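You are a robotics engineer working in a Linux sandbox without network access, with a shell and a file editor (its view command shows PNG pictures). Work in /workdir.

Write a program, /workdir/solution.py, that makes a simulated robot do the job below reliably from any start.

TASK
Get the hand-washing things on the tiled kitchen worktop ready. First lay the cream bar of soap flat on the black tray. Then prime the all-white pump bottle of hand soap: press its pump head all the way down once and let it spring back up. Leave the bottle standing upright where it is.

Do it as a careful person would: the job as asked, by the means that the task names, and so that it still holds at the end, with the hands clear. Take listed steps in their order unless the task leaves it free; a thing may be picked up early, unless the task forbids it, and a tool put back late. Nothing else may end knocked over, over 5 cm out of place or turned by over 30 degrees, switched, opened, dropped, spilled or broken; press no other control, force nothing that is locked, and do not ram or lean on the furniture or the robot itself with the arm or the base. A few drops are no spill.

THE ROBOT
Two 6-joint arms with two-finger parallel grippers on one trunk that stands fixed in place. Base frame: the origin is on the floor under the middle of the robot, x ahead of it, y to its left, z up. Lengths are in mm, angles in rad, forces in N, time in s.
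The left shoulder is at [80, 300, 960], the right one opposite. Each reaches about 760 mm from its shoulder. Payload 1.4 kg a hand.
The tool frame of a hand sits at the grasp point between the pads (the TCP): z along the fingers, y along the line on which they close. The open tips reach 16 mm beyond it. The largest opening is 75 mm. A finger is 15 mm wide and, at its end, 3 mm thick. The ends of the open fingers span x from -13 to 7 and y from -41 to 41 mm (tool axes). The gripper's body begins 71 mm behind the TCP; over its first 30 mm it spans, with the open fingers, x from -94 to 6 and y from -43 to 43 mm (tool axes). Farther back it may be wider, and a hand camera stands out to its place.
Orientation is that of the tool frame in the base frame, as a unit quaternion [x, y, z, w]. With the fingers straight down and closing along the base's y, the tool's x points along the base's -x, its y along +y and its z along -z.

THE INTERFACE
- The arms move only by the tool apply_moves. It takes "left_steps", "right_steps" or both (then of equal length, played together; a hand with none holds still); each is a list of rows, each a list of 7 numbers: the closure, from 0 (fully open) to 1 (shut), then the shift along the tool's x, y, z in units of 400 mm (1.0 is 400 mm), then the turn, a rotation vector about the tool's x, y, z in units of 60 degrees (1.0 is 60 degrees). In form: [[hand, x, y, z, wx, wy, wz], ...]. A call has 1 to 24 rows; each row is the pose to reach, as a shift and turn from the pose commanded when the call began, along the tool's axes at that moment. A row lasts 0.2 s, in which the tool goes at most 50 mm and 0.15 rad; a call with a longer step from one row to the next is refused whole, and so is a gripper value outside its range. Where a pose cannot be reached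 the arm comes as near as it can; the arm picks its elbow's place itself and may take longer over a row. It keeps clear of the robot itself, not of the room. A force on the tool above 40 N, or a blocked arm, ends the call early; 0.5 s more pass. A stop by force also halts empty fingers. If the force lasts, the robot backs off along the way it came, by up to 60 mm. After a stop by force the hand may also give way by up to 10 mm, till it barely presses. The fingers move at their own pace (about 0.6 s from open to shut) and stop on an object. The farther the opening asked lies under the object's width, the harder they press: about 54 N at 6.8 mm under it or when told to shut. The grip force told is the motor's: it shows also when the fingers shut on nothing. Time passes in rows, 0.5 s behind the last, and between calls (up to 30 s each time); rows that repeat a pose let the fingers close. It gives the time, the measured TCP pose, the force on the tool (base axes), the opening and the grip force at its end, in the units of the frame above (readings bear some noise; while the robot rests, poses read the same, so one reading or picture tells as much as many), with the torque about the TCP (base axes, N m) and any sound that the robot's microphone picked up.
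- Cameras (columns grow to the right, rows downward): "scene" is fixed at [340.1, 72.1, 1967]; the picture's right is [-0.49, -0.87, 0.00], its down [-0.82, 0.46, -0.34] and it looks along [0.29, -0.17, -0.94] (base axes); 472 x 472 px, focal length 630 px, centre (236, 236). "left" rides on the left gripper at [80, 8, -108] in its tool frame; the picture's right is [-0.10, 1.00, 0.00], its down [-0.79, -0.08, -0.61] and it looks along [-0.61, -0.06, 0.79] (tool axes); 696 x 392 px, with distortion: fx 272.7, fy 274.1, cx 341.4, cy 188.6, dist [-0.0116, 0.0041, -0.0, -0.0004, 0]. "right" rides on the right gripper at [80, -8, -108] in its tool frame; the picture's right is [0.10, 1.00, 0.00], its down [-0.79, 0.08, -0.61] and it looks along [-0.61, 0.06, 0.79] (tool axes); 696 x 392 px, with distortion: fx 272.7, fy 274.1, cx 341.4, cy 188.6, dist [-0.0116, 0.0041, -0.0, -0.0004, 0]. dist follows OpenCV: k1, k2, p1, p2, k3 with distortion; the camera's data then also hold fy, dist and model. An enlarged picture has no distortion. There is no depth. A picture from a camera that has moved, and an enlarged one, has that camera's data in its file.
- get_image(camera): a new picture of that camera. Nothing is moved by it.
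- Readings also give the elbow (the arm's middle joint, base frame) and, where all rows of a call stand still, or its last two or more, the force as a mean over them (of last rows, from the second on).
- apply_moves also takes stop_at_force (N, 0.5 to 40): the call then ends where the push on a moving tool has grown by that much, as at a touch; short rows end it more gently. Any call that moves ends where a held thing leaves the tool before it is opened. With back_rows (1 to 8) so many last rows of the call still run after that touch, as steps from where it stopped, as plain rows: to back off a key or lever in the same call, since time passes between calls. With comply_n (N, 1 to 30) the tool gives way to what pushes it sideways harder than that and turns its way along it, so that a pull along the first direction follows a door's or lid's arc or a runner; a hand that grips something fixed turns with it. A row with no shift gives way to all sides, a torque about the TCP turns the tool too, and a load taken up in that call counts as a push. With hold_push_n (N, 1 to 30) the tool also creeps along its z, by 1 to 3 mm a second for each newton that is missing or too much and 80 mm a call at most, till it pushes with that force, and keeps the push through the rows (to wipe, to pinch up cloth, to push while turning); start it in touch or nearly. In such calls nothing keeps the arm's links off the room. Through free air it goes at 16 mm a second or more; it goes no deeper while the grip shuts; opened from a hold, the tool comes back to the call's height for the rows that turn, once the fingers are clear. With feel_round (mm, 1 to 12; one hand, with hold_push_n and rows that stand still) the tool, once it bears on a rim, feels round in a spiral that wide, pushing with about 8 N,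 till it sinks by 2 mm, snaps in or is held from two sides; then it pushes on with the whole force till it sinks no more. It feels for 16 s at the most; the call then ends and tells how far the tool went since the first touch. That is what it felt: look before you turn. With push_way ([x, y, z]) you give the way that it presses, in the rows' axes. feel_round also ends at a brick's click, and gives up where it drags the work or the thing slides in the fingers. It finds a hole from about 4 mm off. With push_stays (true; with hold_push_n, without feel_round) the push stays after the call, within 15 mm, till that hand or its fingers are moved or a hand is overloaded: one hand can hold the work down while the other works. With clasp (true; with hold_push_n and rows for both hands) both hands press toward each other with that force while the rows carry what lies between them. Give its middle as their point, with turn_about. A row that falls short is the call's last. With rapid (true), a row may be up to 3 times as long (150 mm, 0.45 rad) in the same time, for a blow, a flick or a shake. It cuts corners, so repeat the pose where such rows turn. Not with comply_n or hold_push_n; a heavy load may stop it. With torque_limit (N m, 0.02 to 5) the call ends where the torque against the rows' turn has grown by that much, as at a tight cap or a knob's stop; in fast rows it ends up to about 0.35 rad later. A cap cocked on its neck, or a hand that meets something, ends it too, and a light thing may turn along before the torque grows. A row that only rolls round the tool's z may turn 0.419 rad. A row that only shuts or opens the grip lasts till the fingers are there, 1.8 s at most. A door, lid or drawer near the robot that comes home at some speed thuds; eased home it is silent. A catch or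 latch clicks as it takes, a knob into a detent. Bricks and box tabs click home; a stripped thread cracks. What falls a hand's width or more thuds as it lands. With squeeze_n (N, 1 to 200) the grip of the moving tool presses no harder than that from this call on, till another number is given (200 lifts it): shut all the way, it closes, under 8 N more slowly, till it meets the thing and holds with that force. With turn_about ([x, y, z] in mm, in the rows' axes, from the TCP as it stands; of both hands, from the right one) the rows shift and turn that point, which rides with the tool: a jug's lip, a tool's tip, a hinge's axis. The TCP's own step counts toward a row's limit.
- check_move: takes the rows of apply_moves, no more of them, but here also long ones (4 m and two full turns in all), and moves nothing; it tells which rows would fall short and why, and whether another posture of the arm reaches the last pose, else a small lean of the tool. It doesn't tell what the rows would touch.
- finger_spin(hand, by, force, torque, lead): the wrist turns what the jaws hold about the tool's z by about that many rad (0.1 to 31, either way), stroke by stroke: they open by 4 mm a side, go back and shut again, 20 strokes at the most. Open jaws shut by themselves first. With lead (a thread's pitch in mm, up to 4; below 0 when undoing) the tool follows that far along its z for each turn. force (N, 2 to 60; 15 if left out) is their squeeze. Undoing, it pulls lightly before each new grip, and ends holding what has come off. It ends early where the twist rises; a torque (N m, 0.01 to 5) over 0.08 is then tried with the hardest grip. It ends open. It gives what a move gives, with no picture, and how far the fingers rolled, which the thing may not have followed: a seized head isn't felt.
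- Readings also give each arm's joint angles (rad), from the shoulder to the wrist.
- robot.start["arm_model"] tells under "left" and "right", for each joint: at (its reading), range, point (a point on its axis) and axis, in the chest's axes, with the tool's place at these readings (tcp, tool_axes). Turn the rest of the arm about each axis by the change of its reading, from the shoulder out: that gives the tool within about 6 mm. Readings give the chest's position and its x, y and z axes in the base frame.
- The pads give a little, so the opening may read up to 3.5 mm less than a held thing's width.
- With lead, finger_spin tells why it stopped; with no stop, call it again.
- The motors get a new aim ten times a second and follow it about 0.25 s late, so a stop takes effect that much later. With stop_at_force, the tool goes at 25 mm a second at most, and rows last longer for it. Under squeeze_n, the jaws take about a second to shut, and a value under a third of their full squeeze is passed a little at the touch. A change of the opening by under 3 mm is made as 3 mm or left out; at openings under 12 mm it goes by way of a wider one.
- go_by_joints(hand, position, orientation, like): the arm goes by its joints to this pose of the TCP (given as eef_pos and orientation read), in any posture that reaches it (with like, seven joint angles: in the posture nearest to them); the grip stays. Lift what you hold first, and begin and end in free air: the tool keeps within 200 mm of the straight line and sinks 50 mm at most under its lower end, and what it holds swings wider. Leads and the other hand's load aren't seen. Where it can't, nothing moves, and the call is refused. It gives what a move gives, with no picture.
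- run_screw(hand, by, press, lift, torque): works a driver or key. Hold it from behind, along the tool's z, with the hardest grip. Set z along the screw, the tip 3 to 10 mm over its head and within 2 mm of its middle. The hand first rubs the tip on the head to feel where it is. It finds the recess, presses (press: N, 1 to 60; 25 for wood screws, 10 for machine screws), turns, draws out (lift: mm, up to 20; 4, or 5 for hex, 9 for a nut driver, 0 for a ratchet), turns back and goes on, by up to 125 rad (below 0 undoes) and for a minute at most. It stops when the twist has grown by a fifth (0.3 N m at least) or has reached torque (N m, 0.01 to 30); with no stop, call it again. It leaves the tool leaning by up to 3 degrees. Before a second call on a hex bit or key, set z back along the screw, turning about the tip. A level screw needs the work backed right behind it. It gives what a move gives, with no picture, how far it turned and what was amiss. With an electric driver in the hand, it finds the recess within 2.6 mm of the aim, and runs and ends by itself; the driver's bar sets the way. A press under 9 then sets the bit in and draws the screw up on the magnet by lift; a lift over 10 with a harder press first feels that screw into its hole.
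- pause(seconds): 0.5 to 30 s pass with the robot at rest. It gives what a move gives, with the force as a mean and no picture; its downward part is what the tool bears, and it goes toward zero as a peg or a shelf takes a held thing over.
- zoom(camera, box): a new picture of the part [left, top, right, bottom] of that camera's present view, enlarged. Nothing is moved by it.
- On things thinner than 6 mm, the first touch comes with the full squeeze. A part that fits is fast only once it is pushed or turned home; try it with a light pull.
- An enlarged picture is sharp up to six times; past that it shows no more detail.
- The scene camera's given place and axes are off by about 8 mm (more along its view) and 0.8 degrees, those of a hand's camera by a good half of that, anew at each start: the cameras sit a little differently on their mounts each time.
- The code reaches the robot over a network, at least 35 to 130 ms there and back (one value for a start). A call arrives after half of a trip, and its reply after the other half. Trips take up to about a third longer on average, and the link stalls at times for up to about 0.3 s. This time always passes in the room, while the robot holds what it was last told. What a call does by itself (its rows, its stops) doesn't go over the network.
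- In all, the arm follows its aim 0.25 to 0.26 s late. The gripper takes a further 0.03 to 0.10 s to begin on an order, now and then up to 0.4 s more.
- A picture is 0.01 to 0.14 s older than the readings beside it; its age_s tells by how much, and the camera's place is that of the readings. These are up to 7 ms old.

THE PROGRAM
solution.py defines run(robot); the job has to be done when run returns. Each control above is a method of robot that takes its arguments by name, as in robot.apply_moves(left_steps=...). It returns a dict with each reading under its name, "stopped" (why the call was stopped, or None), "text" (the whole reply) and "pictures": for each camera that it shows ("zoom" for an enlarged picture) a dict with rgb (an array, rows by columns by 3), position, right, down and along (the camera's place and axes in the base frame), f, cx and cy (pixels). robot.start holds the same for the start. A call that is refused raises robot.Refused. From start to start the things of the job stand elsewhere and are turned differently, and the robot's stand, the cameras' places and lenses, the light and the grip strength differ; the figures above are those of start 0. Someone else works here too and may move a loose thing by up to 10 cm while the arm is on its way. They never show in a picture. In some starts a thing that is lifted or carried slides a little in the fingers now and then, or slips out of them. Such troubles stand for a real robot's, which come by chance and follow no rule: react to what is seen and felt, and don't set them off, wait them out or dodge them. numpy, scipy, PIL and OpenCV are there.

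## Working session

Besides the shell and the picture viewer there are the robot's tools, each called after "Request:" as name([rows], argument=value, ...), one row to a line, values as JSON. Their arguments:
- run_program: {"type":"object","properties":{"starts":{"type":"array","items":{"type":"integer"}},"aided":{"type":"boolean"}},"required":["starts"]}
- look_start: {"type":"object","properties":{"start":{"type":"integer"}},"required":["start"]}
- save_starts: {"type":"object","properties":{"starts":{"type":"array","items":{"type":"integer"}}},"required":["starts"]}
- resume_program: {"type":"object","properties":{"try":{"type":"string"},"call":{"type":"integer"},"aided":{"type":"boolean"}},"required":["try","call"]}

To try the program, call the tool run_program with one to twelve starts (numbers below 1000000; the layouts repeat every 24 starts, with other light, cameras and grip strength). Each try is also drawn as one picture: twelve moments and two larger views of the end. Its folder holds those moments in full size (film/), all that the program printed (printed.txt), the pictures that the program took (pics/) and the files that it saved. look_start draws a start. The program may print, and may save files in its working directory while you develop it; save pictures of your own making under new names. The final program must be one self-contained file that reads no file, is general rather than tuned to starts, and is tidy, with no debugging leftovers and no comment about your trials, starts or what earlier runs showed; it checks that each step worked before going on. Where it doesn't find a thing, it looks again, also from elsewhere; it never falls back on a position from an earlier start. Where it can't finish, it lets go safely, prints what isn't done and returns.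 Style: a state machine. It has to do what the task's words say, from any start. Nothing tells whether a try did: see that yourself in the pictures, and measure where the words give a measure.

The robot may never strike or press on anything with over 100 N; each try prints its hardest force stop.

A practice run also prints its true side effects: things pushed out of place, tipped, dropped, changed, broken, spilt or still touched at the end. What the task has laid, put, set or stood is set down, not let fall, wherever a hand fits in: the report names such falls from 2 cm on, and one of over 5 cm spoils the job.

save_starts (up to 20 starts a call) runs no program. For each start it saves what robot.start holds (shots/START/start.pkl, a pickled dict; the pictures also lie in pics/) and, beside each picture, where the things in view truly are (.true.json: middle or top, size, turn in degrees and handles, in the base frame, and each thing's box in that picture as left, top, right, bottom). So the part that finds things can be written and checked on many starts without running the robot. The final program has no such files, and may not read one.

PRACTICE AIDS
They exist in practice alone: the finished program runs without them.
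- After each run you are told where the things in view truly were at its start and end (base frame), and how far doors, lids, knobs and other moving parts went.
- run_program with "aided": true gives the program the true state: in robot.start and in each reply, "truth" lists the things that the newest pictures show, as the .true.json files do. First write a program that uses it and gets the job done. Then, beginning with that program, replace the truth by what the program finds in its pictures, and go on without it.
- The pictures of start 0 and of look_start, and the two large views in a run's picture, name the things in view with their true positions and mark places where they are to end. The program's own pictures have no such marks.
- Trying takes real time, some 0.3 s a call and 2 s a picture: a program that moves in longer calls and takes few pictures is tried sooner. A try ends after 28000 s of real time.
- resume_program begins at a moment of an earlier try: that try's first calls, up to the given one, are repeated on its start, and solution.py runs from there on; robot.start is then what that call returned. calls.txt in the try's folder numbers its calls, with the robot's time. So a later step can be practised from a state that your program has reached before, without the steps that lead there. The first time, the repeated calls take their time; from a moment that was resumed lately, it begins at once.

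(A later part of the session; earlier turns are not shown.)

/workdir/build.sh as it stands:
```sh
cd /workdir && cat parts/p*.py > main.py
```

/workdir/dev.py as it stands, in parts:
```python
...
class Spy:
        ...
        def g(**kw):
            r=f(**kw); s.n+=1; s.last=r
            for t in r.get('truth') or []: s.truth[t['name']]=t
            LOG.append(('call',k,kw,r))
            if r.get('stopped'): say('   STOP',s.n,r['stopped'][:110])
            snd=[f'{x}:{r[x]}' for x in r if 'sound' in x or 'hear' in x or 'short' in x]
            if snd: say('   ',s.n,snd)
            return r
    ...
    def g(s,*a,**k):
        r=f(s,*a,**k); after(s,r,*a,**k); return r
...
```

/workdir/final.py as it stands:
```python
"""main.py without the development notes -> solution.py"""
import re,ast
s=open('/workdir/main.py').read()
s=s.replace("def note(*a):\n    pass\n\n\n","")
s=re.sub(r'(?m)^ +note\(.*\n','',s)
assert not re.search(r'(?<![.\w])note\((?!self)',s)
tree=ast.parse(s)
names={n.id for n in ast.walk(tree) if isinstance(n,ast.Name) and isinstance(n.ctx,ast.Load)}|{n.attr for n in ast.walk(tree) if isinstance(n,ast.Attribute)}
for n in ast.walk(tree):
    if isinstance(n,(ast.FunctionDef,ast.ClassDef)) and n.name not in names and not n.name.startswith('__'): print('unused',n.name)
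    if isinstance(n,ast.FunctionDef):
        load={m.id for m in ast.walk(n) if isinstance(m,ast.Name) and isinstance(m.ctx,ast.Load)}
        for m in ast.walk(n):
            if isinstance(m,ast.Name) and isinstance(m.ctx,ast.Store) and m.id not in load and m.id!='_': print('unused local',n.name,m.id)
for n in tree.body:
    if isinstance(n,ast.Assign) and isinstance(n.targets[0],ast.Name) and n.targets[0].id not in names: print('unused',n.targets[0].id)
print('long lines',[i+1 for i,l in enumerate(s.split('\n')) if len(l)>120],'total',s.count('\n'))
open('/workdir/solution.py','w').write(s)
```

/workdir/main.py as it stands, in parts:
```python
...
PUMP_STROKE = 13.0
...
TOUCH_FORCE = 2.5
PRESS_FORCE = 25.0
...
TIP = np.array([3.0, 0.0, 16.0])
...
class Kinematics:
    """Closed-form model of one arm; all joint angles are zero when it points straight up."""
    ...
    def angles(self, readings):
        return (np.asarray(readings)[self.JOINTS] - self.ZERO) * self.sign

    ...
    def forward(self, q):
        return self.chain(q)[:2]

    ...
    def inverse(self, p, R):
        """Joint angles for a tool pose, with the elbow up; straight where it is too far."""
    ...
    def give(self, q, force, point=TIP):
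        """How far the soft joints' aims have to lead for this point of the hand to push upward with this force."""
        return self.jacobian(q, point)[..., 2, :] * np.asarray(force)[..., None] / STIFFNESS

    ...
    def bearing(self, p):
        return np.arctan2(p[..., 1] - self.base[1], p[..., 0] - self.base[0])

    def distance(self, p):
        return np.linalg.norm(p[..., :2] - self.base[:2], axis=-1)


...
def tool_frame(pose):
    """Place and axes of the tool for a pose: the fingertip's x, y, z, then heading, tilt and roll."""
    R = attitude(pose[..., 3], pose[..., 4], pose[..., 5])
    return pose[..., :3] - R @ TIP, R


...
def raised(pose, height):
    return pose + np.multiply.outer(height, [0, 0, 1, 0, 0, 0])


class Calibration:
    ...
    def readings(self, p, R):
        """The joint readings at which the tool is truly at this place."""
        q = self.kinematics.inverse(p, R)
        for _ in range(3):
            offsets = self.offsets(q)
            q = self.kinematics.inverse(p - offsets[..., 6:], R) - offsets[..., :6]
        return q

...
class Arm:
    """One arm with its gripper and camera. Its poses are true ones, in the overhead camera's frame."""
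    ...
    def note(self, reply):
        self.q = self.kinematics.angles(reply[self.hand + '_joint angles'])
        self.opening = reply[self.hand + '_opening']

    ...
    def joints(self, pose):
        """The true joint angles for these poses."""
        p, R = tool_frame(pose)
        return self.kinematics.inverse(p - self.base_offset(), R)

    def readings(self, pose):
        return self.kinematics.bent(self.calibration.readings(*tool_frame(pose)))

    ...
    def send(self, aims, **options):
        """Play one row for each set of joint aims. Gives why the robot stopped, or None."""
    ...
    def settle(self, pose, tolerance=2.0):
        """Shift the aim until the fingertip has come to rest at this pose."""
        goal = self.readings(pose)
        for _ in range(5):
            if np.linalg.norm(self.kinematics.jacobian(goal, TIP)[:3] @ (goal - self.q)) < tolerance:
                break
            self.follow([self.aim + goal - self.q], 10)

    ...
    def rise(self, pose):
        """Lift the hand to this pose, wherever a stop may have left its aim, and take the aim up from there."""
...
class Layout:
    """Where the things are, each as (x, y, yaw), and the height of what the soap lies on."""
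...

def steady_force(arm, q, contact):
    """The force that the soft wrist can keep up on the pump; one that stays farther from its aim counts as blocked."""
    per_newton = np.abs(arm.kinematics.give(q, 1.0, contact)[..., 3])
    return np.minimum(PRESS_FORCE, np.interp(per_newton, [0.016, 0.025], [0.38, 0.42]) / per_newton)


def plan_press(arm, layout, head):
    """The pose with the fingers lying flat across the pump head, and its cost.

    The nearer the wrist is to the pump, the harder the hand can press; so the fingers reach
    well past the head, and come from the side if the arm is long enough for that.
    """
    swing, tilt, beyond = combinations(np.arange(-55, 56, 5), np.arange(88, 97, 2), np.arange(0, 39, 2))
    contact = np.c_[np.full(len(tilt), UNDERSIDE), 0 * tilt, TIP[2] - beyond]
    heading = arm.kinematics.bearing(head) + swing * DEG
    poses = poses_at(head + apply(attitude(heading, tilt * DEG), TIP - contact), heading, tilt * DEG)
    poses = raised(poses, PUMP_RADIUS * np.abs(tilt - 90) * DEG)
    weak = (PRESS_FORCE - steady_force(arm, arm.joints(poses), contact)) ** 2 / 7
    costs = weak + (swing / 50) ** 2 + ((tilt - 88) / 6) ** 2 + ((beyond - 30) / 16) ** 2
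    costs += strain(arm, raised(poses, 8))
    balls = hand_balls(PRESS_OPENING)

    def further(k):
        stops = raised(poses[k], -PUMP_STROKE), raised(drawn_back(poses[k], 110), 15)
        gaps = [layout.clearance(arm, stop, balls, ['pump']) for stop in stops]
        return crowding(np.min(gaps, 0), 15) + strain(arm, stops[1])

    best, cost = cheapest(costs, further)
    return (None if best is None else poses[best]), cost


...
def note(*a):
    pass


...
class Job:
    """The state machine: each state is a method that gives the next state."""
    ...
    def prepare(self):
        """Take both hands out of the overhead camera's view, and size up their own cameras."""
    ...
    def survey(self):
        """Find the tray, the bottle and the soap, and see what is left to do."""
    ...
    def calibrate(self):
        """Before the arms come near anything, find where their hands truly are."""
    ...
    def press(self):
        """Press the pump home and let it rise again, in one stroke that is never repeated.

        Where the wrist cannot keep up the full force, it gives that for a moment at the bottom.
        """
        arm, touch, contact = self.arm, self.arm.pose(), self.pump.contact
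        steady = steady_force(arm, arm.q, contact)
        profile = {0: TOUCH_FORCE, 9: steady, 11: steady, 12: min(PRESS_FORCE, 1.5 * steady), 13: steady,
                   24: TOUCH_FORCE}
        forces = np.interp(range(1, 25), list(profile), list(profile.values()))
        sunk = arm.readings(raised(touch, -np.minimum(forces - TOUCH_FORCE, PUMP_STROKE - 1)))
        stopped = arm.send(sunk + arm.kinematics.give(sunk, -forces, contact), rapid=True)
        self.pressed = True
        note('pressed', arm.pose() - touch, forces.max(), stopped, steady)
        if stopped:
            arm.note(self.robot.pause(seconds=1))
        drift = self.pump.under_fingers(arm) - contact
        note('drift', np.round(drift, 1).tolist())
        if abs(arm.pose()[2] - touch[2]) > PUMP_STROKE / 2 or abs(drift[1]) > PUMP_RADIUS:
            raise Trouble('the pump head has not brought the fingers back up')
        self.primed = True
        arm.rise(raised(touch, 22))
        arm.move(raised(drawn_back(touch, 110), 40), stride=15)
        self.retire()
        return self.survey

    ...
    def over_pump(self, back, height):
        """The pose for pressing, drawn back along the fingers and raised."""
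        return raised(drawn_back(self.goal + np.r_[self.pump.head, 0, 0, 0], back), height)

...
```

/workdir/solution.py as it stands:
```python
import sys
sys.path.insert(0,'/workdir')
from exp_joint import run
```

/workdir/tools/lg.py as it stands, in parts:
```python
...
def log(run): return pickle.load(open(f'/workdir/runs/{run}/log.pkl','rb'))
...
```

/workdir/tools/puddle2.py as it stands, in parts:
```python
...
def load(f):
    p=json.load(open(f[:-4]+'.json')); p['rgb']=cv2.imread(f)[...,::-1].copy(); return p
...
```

Request:
run_program(starts=[9617], aided=true)

```text
start 9617: the program ran to its end; ended at 67 s after 71 calls; force stops 0; side effects: none; picture: runs/091_start9617/film.png
truly, at the start (base frame, mm): bar of soap middle [576.0, 88.0, 892.0], turned 91.0 degrees; tea tray top [783.0, -122.0, 885.0], turned -117.0 degrees; hand soap pump middle [764.0, -159.0, 1050.0], slid to -0.0 (shut 0.0, open 13.0); left burner knob middle [507.0, -480.0, 780.0], turned to 0.0 degrees (shut 0.0, open 150.0); rear burner knob middle [507.0, -480.0, 700.0], turned to -0.0 degrees (shut 0.0, open 150.0); chopstick drawer middle [702.0, -111.0, 767.0], slid to 0.0 (shut 0.0, open 400.0); hand soap bottle middle [760.0, -166.0, 957.0], turned 153.0 degrees; right sink cupboard door middle [523.0, 398.0, 505.0], turned to 0.0 degrees (shut 0.0, open 100.0); lacquer tray middle [783.0, -122.0, 889.0], turned -117.0 degrees
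truly, at the end (base frame, mm): bar of soap middle [576.0, 88.0, 892.0], turned 91.0 degrees; tea tray top [783.0, -122.0, 885.0], turned -117.0 degrees; hand soap pump middle [766.0, -159.0, 1050.0], slid to -0.0 (shut 0.0, open 13.0); hand soap bottle middle [762.0, -166.0, 957.0], turned 151.0 degrees; lacquer tray middle [783.0, -122.0, 889.0], turned -117.0 degrees; chopstick drawer middle [702.0, -111.0, 767.0], slid to 0.0 (shut 0.0, open 400.0)
truly, parts that move: hand soap pump slides from 0 (shut) to 13 (open) mm: -0 at the start, -0 to 11.6 on the way, -0 at the end; left burner knob turns from 0 (shut) to 150 (open) degrees: 0 at the start, 0 to 0 on the way, 0 at the end; rear burner knob turns from 0 (shut) to 150 (open) degrees: -0 at the start, -0 to -0 on the way, -0 at the end; chopstick drawer slides from 0 (shut) to 400 (open) mm: 0 at the start, 0 to 0 on the way, 0 at the end; right sink cupboard door turns from 0 (shut) to 100 (open) degrees: 0 at the start, 0 to 0 on the way, 0 at the end
steady 18.3 dist 743
5 depth 2.7 force [1.6, 1.0, 6.4] t 53.5 
7 depth 4.2 force [-3.5, -1.1, 6.8] t 54.4 
10 depth 5.7 force [3.5, -0.4, 10.4] t 55.2 
13 depth 8.1 force [0.6, 0.1, 14.3] t 56.1 
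16 depth 10.0 force [-0.4, 0.2, 16.0] t 56.9 
19 depth 11.6 force [-2.7, -0.8, 16.7] t 57.8 
22 depth 2.7 force [-18.0, -5.4, 0.0] t 59.0 stopped (right hand): the arm was blocked (hand on something outside); the comma
```

```bash
cd /workdir && cp solution_v2.py solution.py && rm exp_joint.py && python3 - <<'EOF'
import pickle,sys
sys.path.insert(0,'/workdir')
from main import *
np.set_printoptions(precision=3,suppress=True,linewidth=200)
L=pickle.load(open('/workdir/runs/091_start9617/log.pkl','rb'))
st=[e for e in L if e[0]=='start'][0][1]
K=Kinematics(st,'right')
calls=[e for e in L if e[0]=='call' and e[1]=='go_by_joints'][-7:]
for e in calls:
    kw,r=e[2],e[3]
    aim=K.inverse(np.array(kw['position']),Rotation.from_quat(kw['orientation']).as_matrix()); q=K.angles(r['right_joint angles'])
    p,R=K.forward(q)
    print(q[1:4],'err',(aim-q)[1:4],'tip',np.round(p+R@TIP,1),'pitch %.3f'%q[1:4].sum(),bool(r['stopped']))
EOF
cat tools/lagfit.py | head -40; cat tools/sat2.py | head -60
```

```text
[ 0.969  0.892 -0.305] err [0.044 0.024 0.117] tip [ 785.8 -166.9 1053.5] pitch 1.556 False
[ 0.969  0.902 -0.318] err [0.062 0.033 0.167] tip [ 785.8 -166.8 1051.7] pitch 1.553 False
[ 0.969  0.908 -0.312] err [0.089 0.054 0.217] tip [ 785.2 -166.9 1047.2] pitch 1.565 False
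[ 0.972  0.915 -0.318] err [0.113 0.075 0.279] tip [ 785.3 -166.9 1043.1] pitch 1.569 False
[ 0.972  0.925 -0.328] err [0.14  0.087 0.35 ] tip [ 785.1 -167.1 1040.6] pitch 1.569 False
[ 0.976  0.929 -0.318] err [0.162 0.101 0.407] tip [ 784.4 -165.8 1033.3] pitch 1.587 False
[ 0.939  0.988 -0.438] err [0.225 0.06  0.594] tip [ 781.8 -164.4 1059.9] pitch 1.489 True
from lg import *
np.set_printoptions(precision=2)
rows=[]
for d in sorted(glob.glob('/workdir/runs/03[79]*')):
    run=d.split('/')[-1]; L=log(run); st=[e for e in L if e[0]=='start'][0][1]; K={h:Kinematics(st,h) for h in('left','right')}; state=''
    for e in L:
        if e[0]=='state': state=e[1]
        if e[0]=='send' and not e[6] and state in('push','pick','calibrate'):
            _,h,q0,a0,aims,q1,_=e; k=K[h]; aims=k.bent(aims)
            if len(aims)<3: continue
            p=k.forward(q1)[0]
            if p[1]<-420: continue
            tail=aims[-1]-aims[max(len(aims)//2,0)-1]
            rows.append(np.r_[int(run.split('start')[1])+100*int(run[2]),h=='left',k.distance(p),len(aims),np.degrees(np.r_[q1-q0,tail,aims[-1]-q1-k.give(q1,SAG)]),np.degrees(q1)])
A=np.array(rows); np.save('lag.npy',A)
for j in range(6):
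    dq,tail,lag=A[:,4+j],A[:,10+j],A[:,16+j]
    for nm,sel in (('+',(dq>1.5)&(tail>0.7)),('-',(dq<-1.5)&(tail<-0.7))):
        print(j,nm,*[f'r{lo}: n{(s).sum()} {np.median(lag[s]):.2f}±{np.std(lag[s]):.2f}' for lo,hi in((300,500),(500,620),(620,700),(700,800)) for s in [sel&(A[:,2]>=lo)&(A[:,2]<hi)] if s.any()])
from sat import *
def circle(D,after):
    m=cv2.GaussianBlur(np.linalg.norm(cv2.GaussianBlur(D,(0,0),2.0),axis=-1),(0,0),1)
    hid=cv2.dilate((after.mean(-1)>2.6).astype(np.uint8),np.ones((3,3)))
    n,lab,st,_=cv2.connectedComponentsWithStats(hid); big=np.isin(lab,[i for i in range(1,n) if st[i,4]>2500])
    big=cv2.dilate(big.astype(np.uint8),np.ones((25,25)))>0
    level_=np.median(m[~big]); m=np.clip(m/level_,0,3.0); t=np.linspace(0,2*np.pi,90,endpoint=False); U=np.c_[np.cos(t),np.sin(t)]
    best=(-9,)
    for cx in range(100,190,2):
        for cy in range(100,190,2):
            r=np.arange(44,84,1.0)[:,None,None]; a,b=[np.array([cx,cy])+(r+k)*U for k in(-3,5)]
            f=lambda im,p: im[np.clip(p[...,1].round().astype(int),0,287),np.clip(p[...,0].round().astype(int),0,287)]
            ok=~(f(big,a)|f(big,b)); s=((f(m,a)-f(m,b))*ok).sum(1)/np.sqrt(np.maximum(ok.sum(1),25))
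            if s.max()>best[0]: best=(s.max(),cx,cy,r[s.argmax(),0,0])
    return best[1:]
ims=[];lab=[]
for d in [f'/workdir/runs/{r}_start{s}' for s in(7217,7220,7222) for r in('080','079','078')]+sorted(glob.glob('/workdir/runs/081_*')):
    D,o=diff(d); cx,cy,r=circle(D,plan(o['before'],o['c']))
    im=np.clip(128+D*700,0,255).astype(np.uint8); cv2.circle(im,(cx,cy),int(r),(255,0,0),1)
    ims.append(im); lab.append('%s %.0f/%.0f N %.1f mm'%(d[-4:],o['steady'],o['peak'],2*r*STEP)); print(lab[-1])
save('/workdir/view/puddle.png',mont(ims,3,lab))
```

```bash
cd /workdir && cp -r parts parts_v2 && python3 - <<'EOF'
import re
p='/workdir/parts/p5_plan.py'; s=open(p).read()
old=s[s.index("def steady_force"):s.index("def plan_press")]
new='''def steady_force(arm, q, contact):
    """The force that the soft joints can keep up on the pump; one that stays farther off its aim counts as blocked."""
    shoulder, wrist = np.moveaxis(np.abs(arm.kinematics.give(q, 1.0, contact)[..., [1, 3]]), -1, 0)
    limit = np.minimum(0.18 / shoulder, np.interp(wrist, [0.016, 0.025], [0.38, 0.42]) / wrist)
    return np.minimum(limit, PRESS_FORCE)


'''
open(p,'w').write(s.replace(old,new))
p='/workdir/parts/p6_job.py'; s=open(p).read()
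s=s.replace("Where the wrist cannot keep up the full force","Where the arm cannot keep up the full force")
open(p,'w').write(s)
EOF
sh build.sh; cat > tools/presscmp.py <<'EOF'
import sys,pickle,glob,importlib.util; sys.path.insert(0,'/workdir')
import main as N, numpy as np
sp=importlib.util.spec_from_file_location('O','/workdir/solution_v2.py'); O=importlib.util.module_from_spec(sp); sys.modules['O']=O; sp.loader.exec_module(O)
seen=set()
for f in sorted(glob.glob('/workdir/runs/06[89]_*/log.pkl')):
    n=int(f.split('start')[1].split('/')[0])%24
    L=pickle.load(open(f,'rb')); st=[e for e in L if e[0]=='start'][0][1]
    lay=[e for e in L if e[0]=='state' and e[1]=='aim']
    if not lay or n in seen: continue
    seen.add(n); l=lay[0][3]; out=[]
    class R: start=st
    for M in (O,N):
        arms=[M.Arm(R,h) for h in('left','right')]; la=M.Layout(l.tray,l.bottle,l.soap,l.soap_base); head=np.r_[l.bottle[:2],M.HEAD]
        pose,c,arm=min(((*M.plan_press(a,la,head),a) for a in arms),key=lambda p:p[1])
        contact=M.TIP-(pose[:3]-head)@M.tool_frame(pose)[1]; q=arm.joints(pose); F=M.steady_force(arm,q,contact)
        out.append('%s swing %3.0f F %.1f leads %s'%(arm.hand[0],np.degrees(pose[3]-arm.kinematics.bearing(head)),F,np.round(np.abs(arm.kinematics.give(q,F,contact))[1:4],3)))
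    print(n,'d %.0f'%arm.kinematics.distance(head),' | '.join(out))
EOF
python3 tools/presscmp.py
```

```text
12 d 620 r swing -45 F 24.4 leads [0.179 0.124 0.38 ] | r swing -45 F 24.4 leads [0.179 0.124 0.38 ]
13 d 573 r swing -45 F 24.7 leads [0.166 0.123 0.38 ] | r swing -45 F 24.7 leads [0.166 0.123 0.38 ]
14 d 721 r swing  -5 F 18.0 leads [0.157 0.108 0.411] | r swing  -5 F 18.0 leads [0.157 0.108 0.411]
15 d 681 r swing  35 F 21.3 leads [0.174 0.116 0.39 ] | r swing  35 F 21.3 leads [0.174 0.116 0.39 ]
16 d 695 r swing  30 F 20.3 leads [0.169 0.113 0.396] | r swing  30 F 20.3 leads [0.169 0.113 0.396]
17 d 729 r swing   0 F 17.6 leads [0.155 0.107 0.414] | r swing   0 F 17.6 leads [0.155 0.107 0.414]
18 d 536 r swing  45 F 25.0 leads [0.156 0.122 0.379] | r swing  45 F 25.0 leads [0.156 0.122 0.379]
19 d 589 r swing -45 F 24.6 leads [0.17  0.123 0.38 ] | r swing -45 F 24.6 leads [0.17  0.123 0.38 ]
20 d 761 r swing   0 F 16.7 leads [0.154 0.105 0.42 ] | r swing   0 F 16.7 leads [0.154 0.105 0.42 ]
21 d 536 r swing  45 F 25.0 leads [0.156 0.122 0.379] | r swing  45 F 25.0 leads [0.156 0.122 0.379]
22 d 754 r swing   0 F 16.9 leads [0.155 0.106 0.42 ] | r swing   0 F 16.9 leads [0.155 0.106 0.42 ]
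23 d 677 r swing -40 F 22.1 leads [0.179 0.118 0.386] | r swing -40 F 22.1 leads [0.179 0.118 0.386]
```

```bash
cd /workdir && sed -i 's/06\[89\]_\*/058_*/' tools/presscmp.py && python3 tools/presscmp.py; python3 final.py; cp solution.py solution_v3.py; diff solution_v2.py solution_v3.py
```

```text
0 d 696 r swing  30 F 20.1 leads [0.169 0.113 0.396] | r swing  30 F 20.1 leads [0.169 0.113 0.396]
1 d 669 r swing  40 F 22.5 leads [0.18  0.119 0.385] | r swing -40 F 22.5 leads [0.18  0.119 0.384]
2 d 596 r swing -45 F 24.5 leads [0.172 0.123 0.38 ] | r swing -45 F 24.5 leads [0.172 0.123 0.38 ]
3 d 587 r swing  45 F 24.6 leads [0.17  0.123 0.38 ] | r swing  45 F 24.6 leads [0.17  0.123 0.38 ]
4 d 597 r swing  45 F 24.5 leads [0.173 0.123 0.38 ] | r swing  45 F 24.5 leads [0.173 0.123 0.38 ]
5 d 668 r swing -40 F 22.4 leads [0.179 0.119 0.385] | r swing  40 F 22.4 leads [0.179 0.119 0.385]
6 d 536 r swing -45 F 25.0 leads [0.156 0.122 0.379] | r swing -45 F 25.0 leads [0.156 0.122 0.379]
7 d 660 r swing -45 F 23.9 leads [0.188 0.123 0.38 ] | r swing -40 F 22.8 leads [0.18  0.12  0.384]
8 d 594 r swing -45 F 24.5 leads [0.172 0.123 0.38 ] | r swing -45 F 24.5 leads [0.172 0.123 0.38 ]
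10 d 610 r swing -45 F 24.5 leads [0.177 0.124 0.38 ] | r swing -45 F 24.5 leads [0.177 0.124 0.38 ]
11 d 603 r swing -45 F 24.4 leads [0.174 0.123 0.38 ] | r swing -45 F 24.4 leads [0.174 0.123 0.38 ]
long lines [] total 1853
1334,1336c1334,1337
<     """The force that the soft wrist can keep up on the pump; one that stays farther from its aim counts as blocked."""
<     per_newton = np.abs(arm.kinematics.give(q, 1.0, contact)[..., 3])
<     return np.minimum(PRESS_FORCE, np.interp(per_newton, [0.016, 0.025], [0.38, 0.42]) / per_newton)
---
>     """The force that the soft joints can keep up on the pump; one that stays farther off its aim counts as blocked."""
>     shoulder, wrist = np.moveaxis(np.abs(arm.kinematics.give(q, 1.0, contact)[..., [1, 3]]), -1, 0)
>     limit = np.minimum(0.18 / shoulder, np.interp(wrist, [0.016, 0.025], [0.38, 0.42]) / wrist)
>     return np.minimum(limit, PRESS_FORCE)
1710c1711
<         Where the wrist cannot keep up the full force, it gives that for a moment at the bottom.
---
>         Where the arm cannot keep up the full force, it gives that for a moment at the bottom.
```

```bash
cd /workdir && cat > exp_limit.py <<'EOF'
"""Practice only: the program's stroke at several levels of steady force."""
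import sys
sys.path.insert(0,'/workdir')
import dev,main
from main import *
def exp(robot):
    J=Job(robot); J.prepare(); J.survey(); J.calibrate(); J.survey(); J.aim(); J.touch()
    arm=J.arm; k=arm.kinematics; out=[]
    for share in (0.95,1.0,1.0,1.04,1.08):
        touch,contact=arm.pose(),J.pump.contact
        steady=float(steady_force(arm,arm.q,contact))*share; g=np.abs(k.give(arm.q,steady,contact))
        profile={0:TOUCH_FORCE,9:steady,11:steady,12:min(PRESS_FORCE,1.5*steady),13:steady,24:TOUCH_FORCE}
        forces=np.interp(range(1,25),list(profile),list(profile.values()))
        sunk=arm.readings(raised(touch,-np.minimum(forces-TOUCH_FORCE,PUMP_STROKE-1)))
        st=arm.send(sunk+k.give(sunk,-forces,contact),rapid=True)
        out.append('%.1fN s%.3f w%.3f %s'%(steady,g[1],g[3],st[11:17] if st else 'ok'))
        if st: arm.note(robot.pause(seconds=1))
        arm.rise(raised(touch,20)); arm.settle(J.over_pump(0,18),3); J.touch()
    print(' | '.join(out)); arm.rise(raised(arm.pose(),25))
def run(robot):
    dev.run(robot,exp)
EOF
printf "import sys\nsys.path.insert(0,'/workdir')\nfrom exp_limit import run\n" > solution.py
```

```text
(no output)
```

Request:
run_program(starts=[7205,7207,2405,2407], aided=true)

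```text
start 7205: the program ran to its end; ended at 144 s after 103 calls; force stops 0; side effects: none; picture: runs/092_start7205/film.png
truly, at the start (base frame, mm): bar of soap middle [551.0, 111.0, 893.0], turned 147.0 degrees; tea tray top [652.0, -134.0, 886.0], turned 30.0 degrees; hand soap pump middle [689.0, -113.0, 1051.0], slid to -0.0 (shut 0.0, open 13.0); left burner knob middle [507.0, -430.0, 780.0], turned to -0.0 degrees (shut 0.0, open 150.0); rear burner knob middle [507.0, -430.0, 700.0], turned to 0.0 degrees (shut 0.0, open 150.0); lacquer tray middle [652.0, -134.0, 890.0], turned 30.0 degrees; hand soap bottle middle [695.0, -109.0, 957.0], turned -60.0 degrees; chopstick drawer middle [702.0, -61.0, 767.0], slid to 0.0 (shut 0.0, open 400.0); right sink cupboard door middle [523.0, 448.0, 505.0], turned to 0.0 degrees (shut 0.0, open 100.0); fish grill drawer middle [602.0, -655.0, 704.0], slid to 0.0 (shut 0.0, open 320.0)
truly, at the end (base frame, mm): bar of soap middle [551.0, 111.0, 893.0], turned 147.0 degrees; tea tray top [652.0, -134.0, 886.0], turned 30.0 degrees; hand soap pump middle [689.0, -114.0, 1051.0], slid to -0.0 (shut 0.0, open 13.0); hand soap bottle middle [696.0, -109.0, 957.0], turned -59.0 degrees; lacquer tray middle [652.0, -134.0, 890.0], turned 30.0 degrees; chopstick drawer middle [702.0, -61.0, 767.0], slid to 0.0 (shut 0.0, open 400.0)
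truly, parts that move: hand soap pump slides from 0 (shut) to 13 (open) mm: -0 at the start, -0 to 2.5 on the way, -0 at the end; left burner knob turns from 0 (shut) to 150 (open) degrees: -0 at the start, -0 to -0 on the way, -0 at the end; rear burner knob turns from 0 (shut) to 150 (open) degrees: 0 at the start, 0 to 0 on the way, 0 at the end; chopstick drawer slides from 0 (shut) to 400 (open) mm: 0 at the start, 0 to 0 on the way, 0 at the end; right sink cupboard door turns from 0 (shut) to 100 (open) degrees: 0 at the start, 0 to 0 on the way, 0 at the end; fish grill drawer slides from 0 (shut) to 320 (open) mm: 0 at the start, 0 to 0 on the way, 0 at the end
21.3N s0.171 w0.366 ok | 22.2N s0.179 w0.386 ok | 22.2N s0.179 w0.386 ok | 23.2N s0.187 w0.399 row 14 | 24.0N s0.193 w0.417 row 12

start 7207: the program ran to its end; ended at 131 s after 97 calls; force stops 0; side effects: none; picture: runs/092_start7207/film.png
truly, at the start (base frame, mm): bar of soap middle [662.0, 118.0, 892.0], turned -5.0 degrees; tea tray top [701.0, -107.0, 885.0], turned -91.0 degrees; hand soap pump middle [700.0, -149.0, 1050.0], slid to -0.0 (shut 0.0, open 13.0); left burner knob middle [507.0, -430.0, 780.0], turned to -0.0 degrees (shut 0.0, open 150.0); rear burner knob middle [507.0, -430.0, 700.0], turned to -0.0 degrees (shut 0.0, open 150.0); hand soap bottle middle [700.0, -157.0, 957.0], turned 179.0 degrees; lacquer tray middle [701.0, -107.0, 889.0], turned -91.0 degrees; chopstick drawer middle [702.0, -61.0, 767.0], slid to 0.0 (shut 0.0, open 400.0); right sink cupboard door middle [523.0, 448.0, 505.0], turned to 0.0 degrees (shut 0.0, open 100.0); fish grill drawer middle [602.0, -655.0, 704.0], slid to 0.0 (shut 0.0, open 320.0)
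truly, at the end (base frame, mm): bar of soap middle [662.0, 118.0, 892.0], turned -5.0 degrees; tea tray top [701.0, -107.0, 885.0], turned -91.0 degrees; hand soap pump middle [701.0, -149.0, 1050.0], slid to -0.0 (shut 0.0, open 13.0); hand soap bottle middle [701.0, -157.0, 957.0], turned 180.0 degrees; lacquer tray middle [701.0, -107.0, 889.0], turned -91.0 degrees; chopstick drawer middle [702.0, -61.0, 767.0], slid to 0.0 (shut 0.0, open 400.0)
truly, parts that move: hand soap pump slides from 0 (shut) to 13 (open) mm: -0 at the start, -0 to 1.9 on the way, -0 at the end; left burner knob turns from 0 (shut) to 150 (open) degrees: -0 at the start, -0 to -0 on the way, -0 at the end; rear burner knob turns from 0 (shut) to 150 (open) degrees: -0 at the start, -0 to -0 on the way, -0 at the end; chopstick drawer slides from 0 (shut) to 400 (open) mm: 0 at the start, 0 to 0 on the way, 0 at the end; right sink cupboard door turns from 0 (shut) to 100 (open) degrees: 0 at the start, 0 to 0 on the way, 0 at the end; fish grill drawer slides from 0 (shut) to 320 (open) mm: 0 at the start, 0 to 0 on the way, 0 at the end
21.4N s0.169 w0.365 ok | 22.6N s0.179 w0.384 ok | 22.7N s0.179 w0.384 ok | 23.2N s0.183 w0.401 row 15 | 24.4N s0.193 w0.415 row 12

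start 2405: the program ran to its end; ended at 154 s after 117 calls; force stops 0; side effects: none; picture: runs/092_start2405/film.png
truly, at the start (base frame, mm): bar of soap middle [551.0, 111.0, 893.0], turned 147.0 degrees; tea tray top [652.0, -134.0, 886.0], turned 30.0 degrees; hand soap pump middle [689.0, -113.0, 1051.0], slid to -0.0 (shut 0.0, open 13.0); left burner knob middle [507.0, -430.0, 780.0], turned to 0.0 degrees (shut 0.0, open 150.0); rear burner knob middle [507.0, -430.0, 700.0], turned to -0.0 degrees (shut 0.0, open 150.0); lacquer tray middle [652.0, -134.0, 890.0], turned 30.0 degrees; hand soap bottle middle [695.0, -109.0, 957.0], turned -60.0 degrees; chopstick drawer middle [702.0, -61.0, 767.0], slid to 0.0 (shut 0.0, open 400.0); right sink cupboard door middle [523.0, 448.0, 505.0], turned to 0.0 degrees (shut 0.0, open 100.0); fish grill drawer middle [602.0, -655.0, 704.0], slid to 0.0 (shut 0.0, open 320.0)
truly, at the end (base frame, mm): bar of soap middle [551.0, 111.0, 893.0], turned 147.0 degrees; tea tray top [652.0, -134.0, 886.0], turned 30.0 degrees; hand soap pump middle [690.0, -114.0, 1051.0], slid to -0.0 (shut 0.0, open 13.0); hand soap bottle middle [696.0, -109.0, 957.0], turned -57.0 degrees; lacquer tray middle [652.0, -134.0, 890.0], turned 30.0 degrees; chopstick drawer middle [702.0, -61.0, 767.0], slid to 0.0 (shut 0.0, open 400.0)
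truly, parts that move: hand soap pump slides from 0 (shut) to 13 (open) mm: -0 at the start, -0 to 1.2 on the way, -0 at the end; left burner knob turns from 0 (shut) to 150 (open) degrees: 0 at the start, 0 to 0 on the way, 0 at the end; rear burner knob turns from 0 (shut) to 150 (open) degrees: -0 at the start, -0 to -0 on the way, -0 at the end; chopstick drawer slides from 0 (shut) to 400 (open) mm: 0 at the start, 0 to 0 on the way, 0 at the end; right sink cupboard door turns from 0 (shut) to 100 (open) degrees: 0 at the start, 0 to 0 on the way, 0 at the end; fish grill drawer slides from 0 (shut) to 320 (open) mm: 0 at the start, 0 to 0 on the way, 0 at the end
21.1N s0.169 w0.367 ok | 22.4N s0.180 w0.385 row 14 | 22.2N s0.179 w0.386 ok | 23.1N s0.186 w0.401 row 12 | 24.0N s0.194 w0.417 row 12

start 2407: the program ran to its end; ended at 131 s after 99 calls; force stops 0; side effects: none; picture: runs/092_start2407/film.png
truly, at the start (base frame, mm): bar of soap middle [662.0, 118.0, 892.0], turned -5.0 degrees; tea tray top [701.0, -107.0, 885.0], turned -91.0 degrees; hand soap pump middle [700.0, -149.0, 1050.0], slid to -0.0 (shut 0.0, open 13.0); left burner knob middle [507.0, -430.0, 780.0], turned to 0.0 degrees (shut 0.0, open 150.0); rear burner knob middle [507.0, -430.0, 700.0], turned to -0.0 degrees (shut 0.0, open 150.0); hand soap bottle middle [700.0, -157.0, 957.0], turned 179.0 degrees; lacquer tray middle [701.0, -107.0, 889.0], turned -91.0 degrees; chopstick drawer middle [702.0, -61.0, 767.0], slid to 0.0 (shut 0.0, open 400.0); right sink cupboard door middle [523.0, 448.0, 505.0], turned to 0.0 degrees (shut 0.0, open 100.0); fish grill drawer middle [602.0, -655.0, 704.0], slid to 0.0 (shut 0.0, open 320.0)
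truly, at the end (base frame, mm): bar of soap middle [662.0, 118.0, 892.0], turned -5.0 degrees; tea tray top [701.0, -107.0, 885.0], turned -91.0 degrees; hand soap pump middle [701.0, -149.0, 1050.0], slid to -0.0 (shut 0.0, open 13.0); hand soap bottle middle [701.0, -157.0, 957.0], turned 179.0 degrees; lacquer tray middle [701.0, -107.0, 889.0], turned -91.0 degrees; chopstick drawer middle [702.0, -61.0, 767.0], slid to 0.0 (shut 0.0, open 400.0)
truly, parts that move: hand soap pump slides from 0 (shut) to 13 (open) mm: -0 at the start, -0 to 2.5 on the way, -0 at the end; left burner knob turns from 0 (shut) to 150 (open) degrees: 0 at the start, 0 to 0 on the way, 0 at the end; rear burner knob turns from 0 (shut) to 150 (open) degrees: -0 at the start, -0 to -0 on the way, -0 at the end; chopstick drawer slides from 0 (shut) to 400 (open) mm: 0 at the start, 0 to 0 on the way, 0 at the end; right sink cupboard door turns from 0 (shut) to 100 (open) degrees: 0 at the start, 0 to 0 on the way, 0 at the end; fish grill drawer slides from 0 (shut) to 320 (open) mm: 0 at the start, 0 to 0 on the way, 0 at the end
21.3N s0.168 w0.366 ok | 22.8N s0.179 w0.384 ok | 22.7N s0.179 w0.384 ok | 23.5N s0.185 w0.400 row 14 | 24.6N s0.194 w0.415 row 12
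```

```bash
cd /workdir && cp solution_v2.py solution.py
```

```text
(no output)
```

```bash
cd /workdir && python3 - <<'EOF'
p='/workdir/parts/p5_plan.py'; s=open(p).read()
old=s[s.index("def steady_force"):s.index("def plan_press")]
new='''def steady_force(arm, q, contact):
    """The force that the soft joints can keep up on the pump; one that stays farther off its aim counts as blocked."""
    shoulder, wrist = np.moveaxis(np.abs(arm.kinematics.give(q, 1.0, contact)[..., [1, 3]]), -1, 0)
    shoulder_lead, wrist_lead = 0.172, np.interp(wrist, [0.016, 0.025], [0.38, 0.42])
    return np.minimum(PRESS_FORCE, np.minimum(shoulder_lead / shoulder, wrist_lead / wrist))


'''
open(p,'w').write(s.replace(old,new))
EOF
sh build.sh && python3 final.py && cp solution.py solution_v3.py && md5sum solution.py && sed -i 's/058_\*/0[56][89]_*/' tools/presscmp.py && python3 tools/presscmp.py | sort -n | sed 's/leads//g'
```

```text
long lines [] total 1853
92178bb2cf01d766a29003eb2757ea59  solution.py
0 d 696 r swing  30 F 20.1  [0.169 0.113 0.396] | r swing -30 F 20.1  [0.169 0.113 0.396]
1 d 669 r swing  40 F 22.5  [0.18  0.119 0.385] | r swing  35 F 21.5  [0.172 0.116 0.388]
2 d 596 r swing -45 F 24.5  [0.172 0.123 0.38 ] | r swing  45 F 24.5  [0.172 0.123 0.38 ]
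3 d 587 r swing  45 F 24.6  [0.17  0.123 0.38 ] | r swing  45 F 24.6  [0.17  0.123 0.38 ]
4 d 597 r swing  45 F 24.5  [0.173 0.123 0.38 ] | r swing  45 F 24.4  [0.172 0.123 0.379]
5 d 668 r swing -40 F 22.4  [0.179 0.119 0.385] | r swing -35 F 21.5  [0.172 0.116 0.389]
6 d 536 r swing -45 F 25.0  [0.156 0.122 0.379] | r swing -45 F 25.0  [0.156 0.122 0.379]
7 d 660 r swing -45 F 23.9  [0.188 0.123 0.38 ] | r swing -40 F 21.8  [0.172 0.115 0.372]
8 d 594 r swing -45 F 24.5  [0.172 0.123 0.38 ] | r swing -45 F 24.5  [0.172 0.123 0.38 ]
9 d 595 r swing -45 F 24.5  [0.172 0.123 0.38 ] | r swing -45 F 24.5  [0.172 0.123 0.38 ]
10 d 610 r swing -45 F 24.5  [0.177 0.124 0.38 ] | r swing  45 F 23.8  [0.172 0.121 0.372]
11 d 603 r swing -45 F 24.4  [0.174 0.123 0.38 ] | r swing -45 F 24.2  [0.172 0.122 0.376]
12 d 625 r swing -45 F 24.4  [0.181 0.124 0.38 ] | r swing  45 F 23.2  [0.172 0.118 0.364]
13 d 621 r swing -45 F 24.4  [0.18  0.124 0.38 ] | r swing  45 F 23.4  [0.172 0.119 0.366]
14 d 715 r swing -15 F 18.4  [0.16  0.109 0.407] | r swing -15 F 18.4  [0.16  0.109 0.407]
15 d 687 r swing -35 F 21.1  [0.173 0.115 0.391] | r swing  35 F 20.8  [0.171 0.115 0.393]
16 d 678 r swing -40 F 22.1  [0.179 0.118 0.386] | r swing -35 F 21.2  [0.172 0.116 0.391]
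17 d 729 r swing   0 F 17.6  [0.155 0.107 0.414] | r swing   0 F 17.6  [0.155 0.107 0.414]
18 d 536 r swing  45 F 25.0  [0.156 0.122 0.379] | r swing  45 F 25.0  [0.156 0.122 0.379]
19 d 589 r swing -45 F 24.6  [0.17  0.123 0.38 ] | r swing -45 F 24.6  [0.17  0.123 0.38 ]
20 d 761 r swing   0 F 16.7  [0.154 0.105 0.42 ] | r swing   0 F 16.7  [0.154 0.105 0.42 ]
21 d 536 r swing  45 F 25.0  [0.156 0.122 0.379] | r swing  45 F 25.0  [0.156 0.122 0.379]
22 d 754 r swing   0 F 16.9  [0.155 0.106 0.42 ] | r swing   0 F 16.9  [0.155 0.106 0.42 ]
23 d 677 r swing -40 F 22.1  [0.179 0.118 0.386] | r swing -35 F 21.2  [0.172 0.115 0.389]
```

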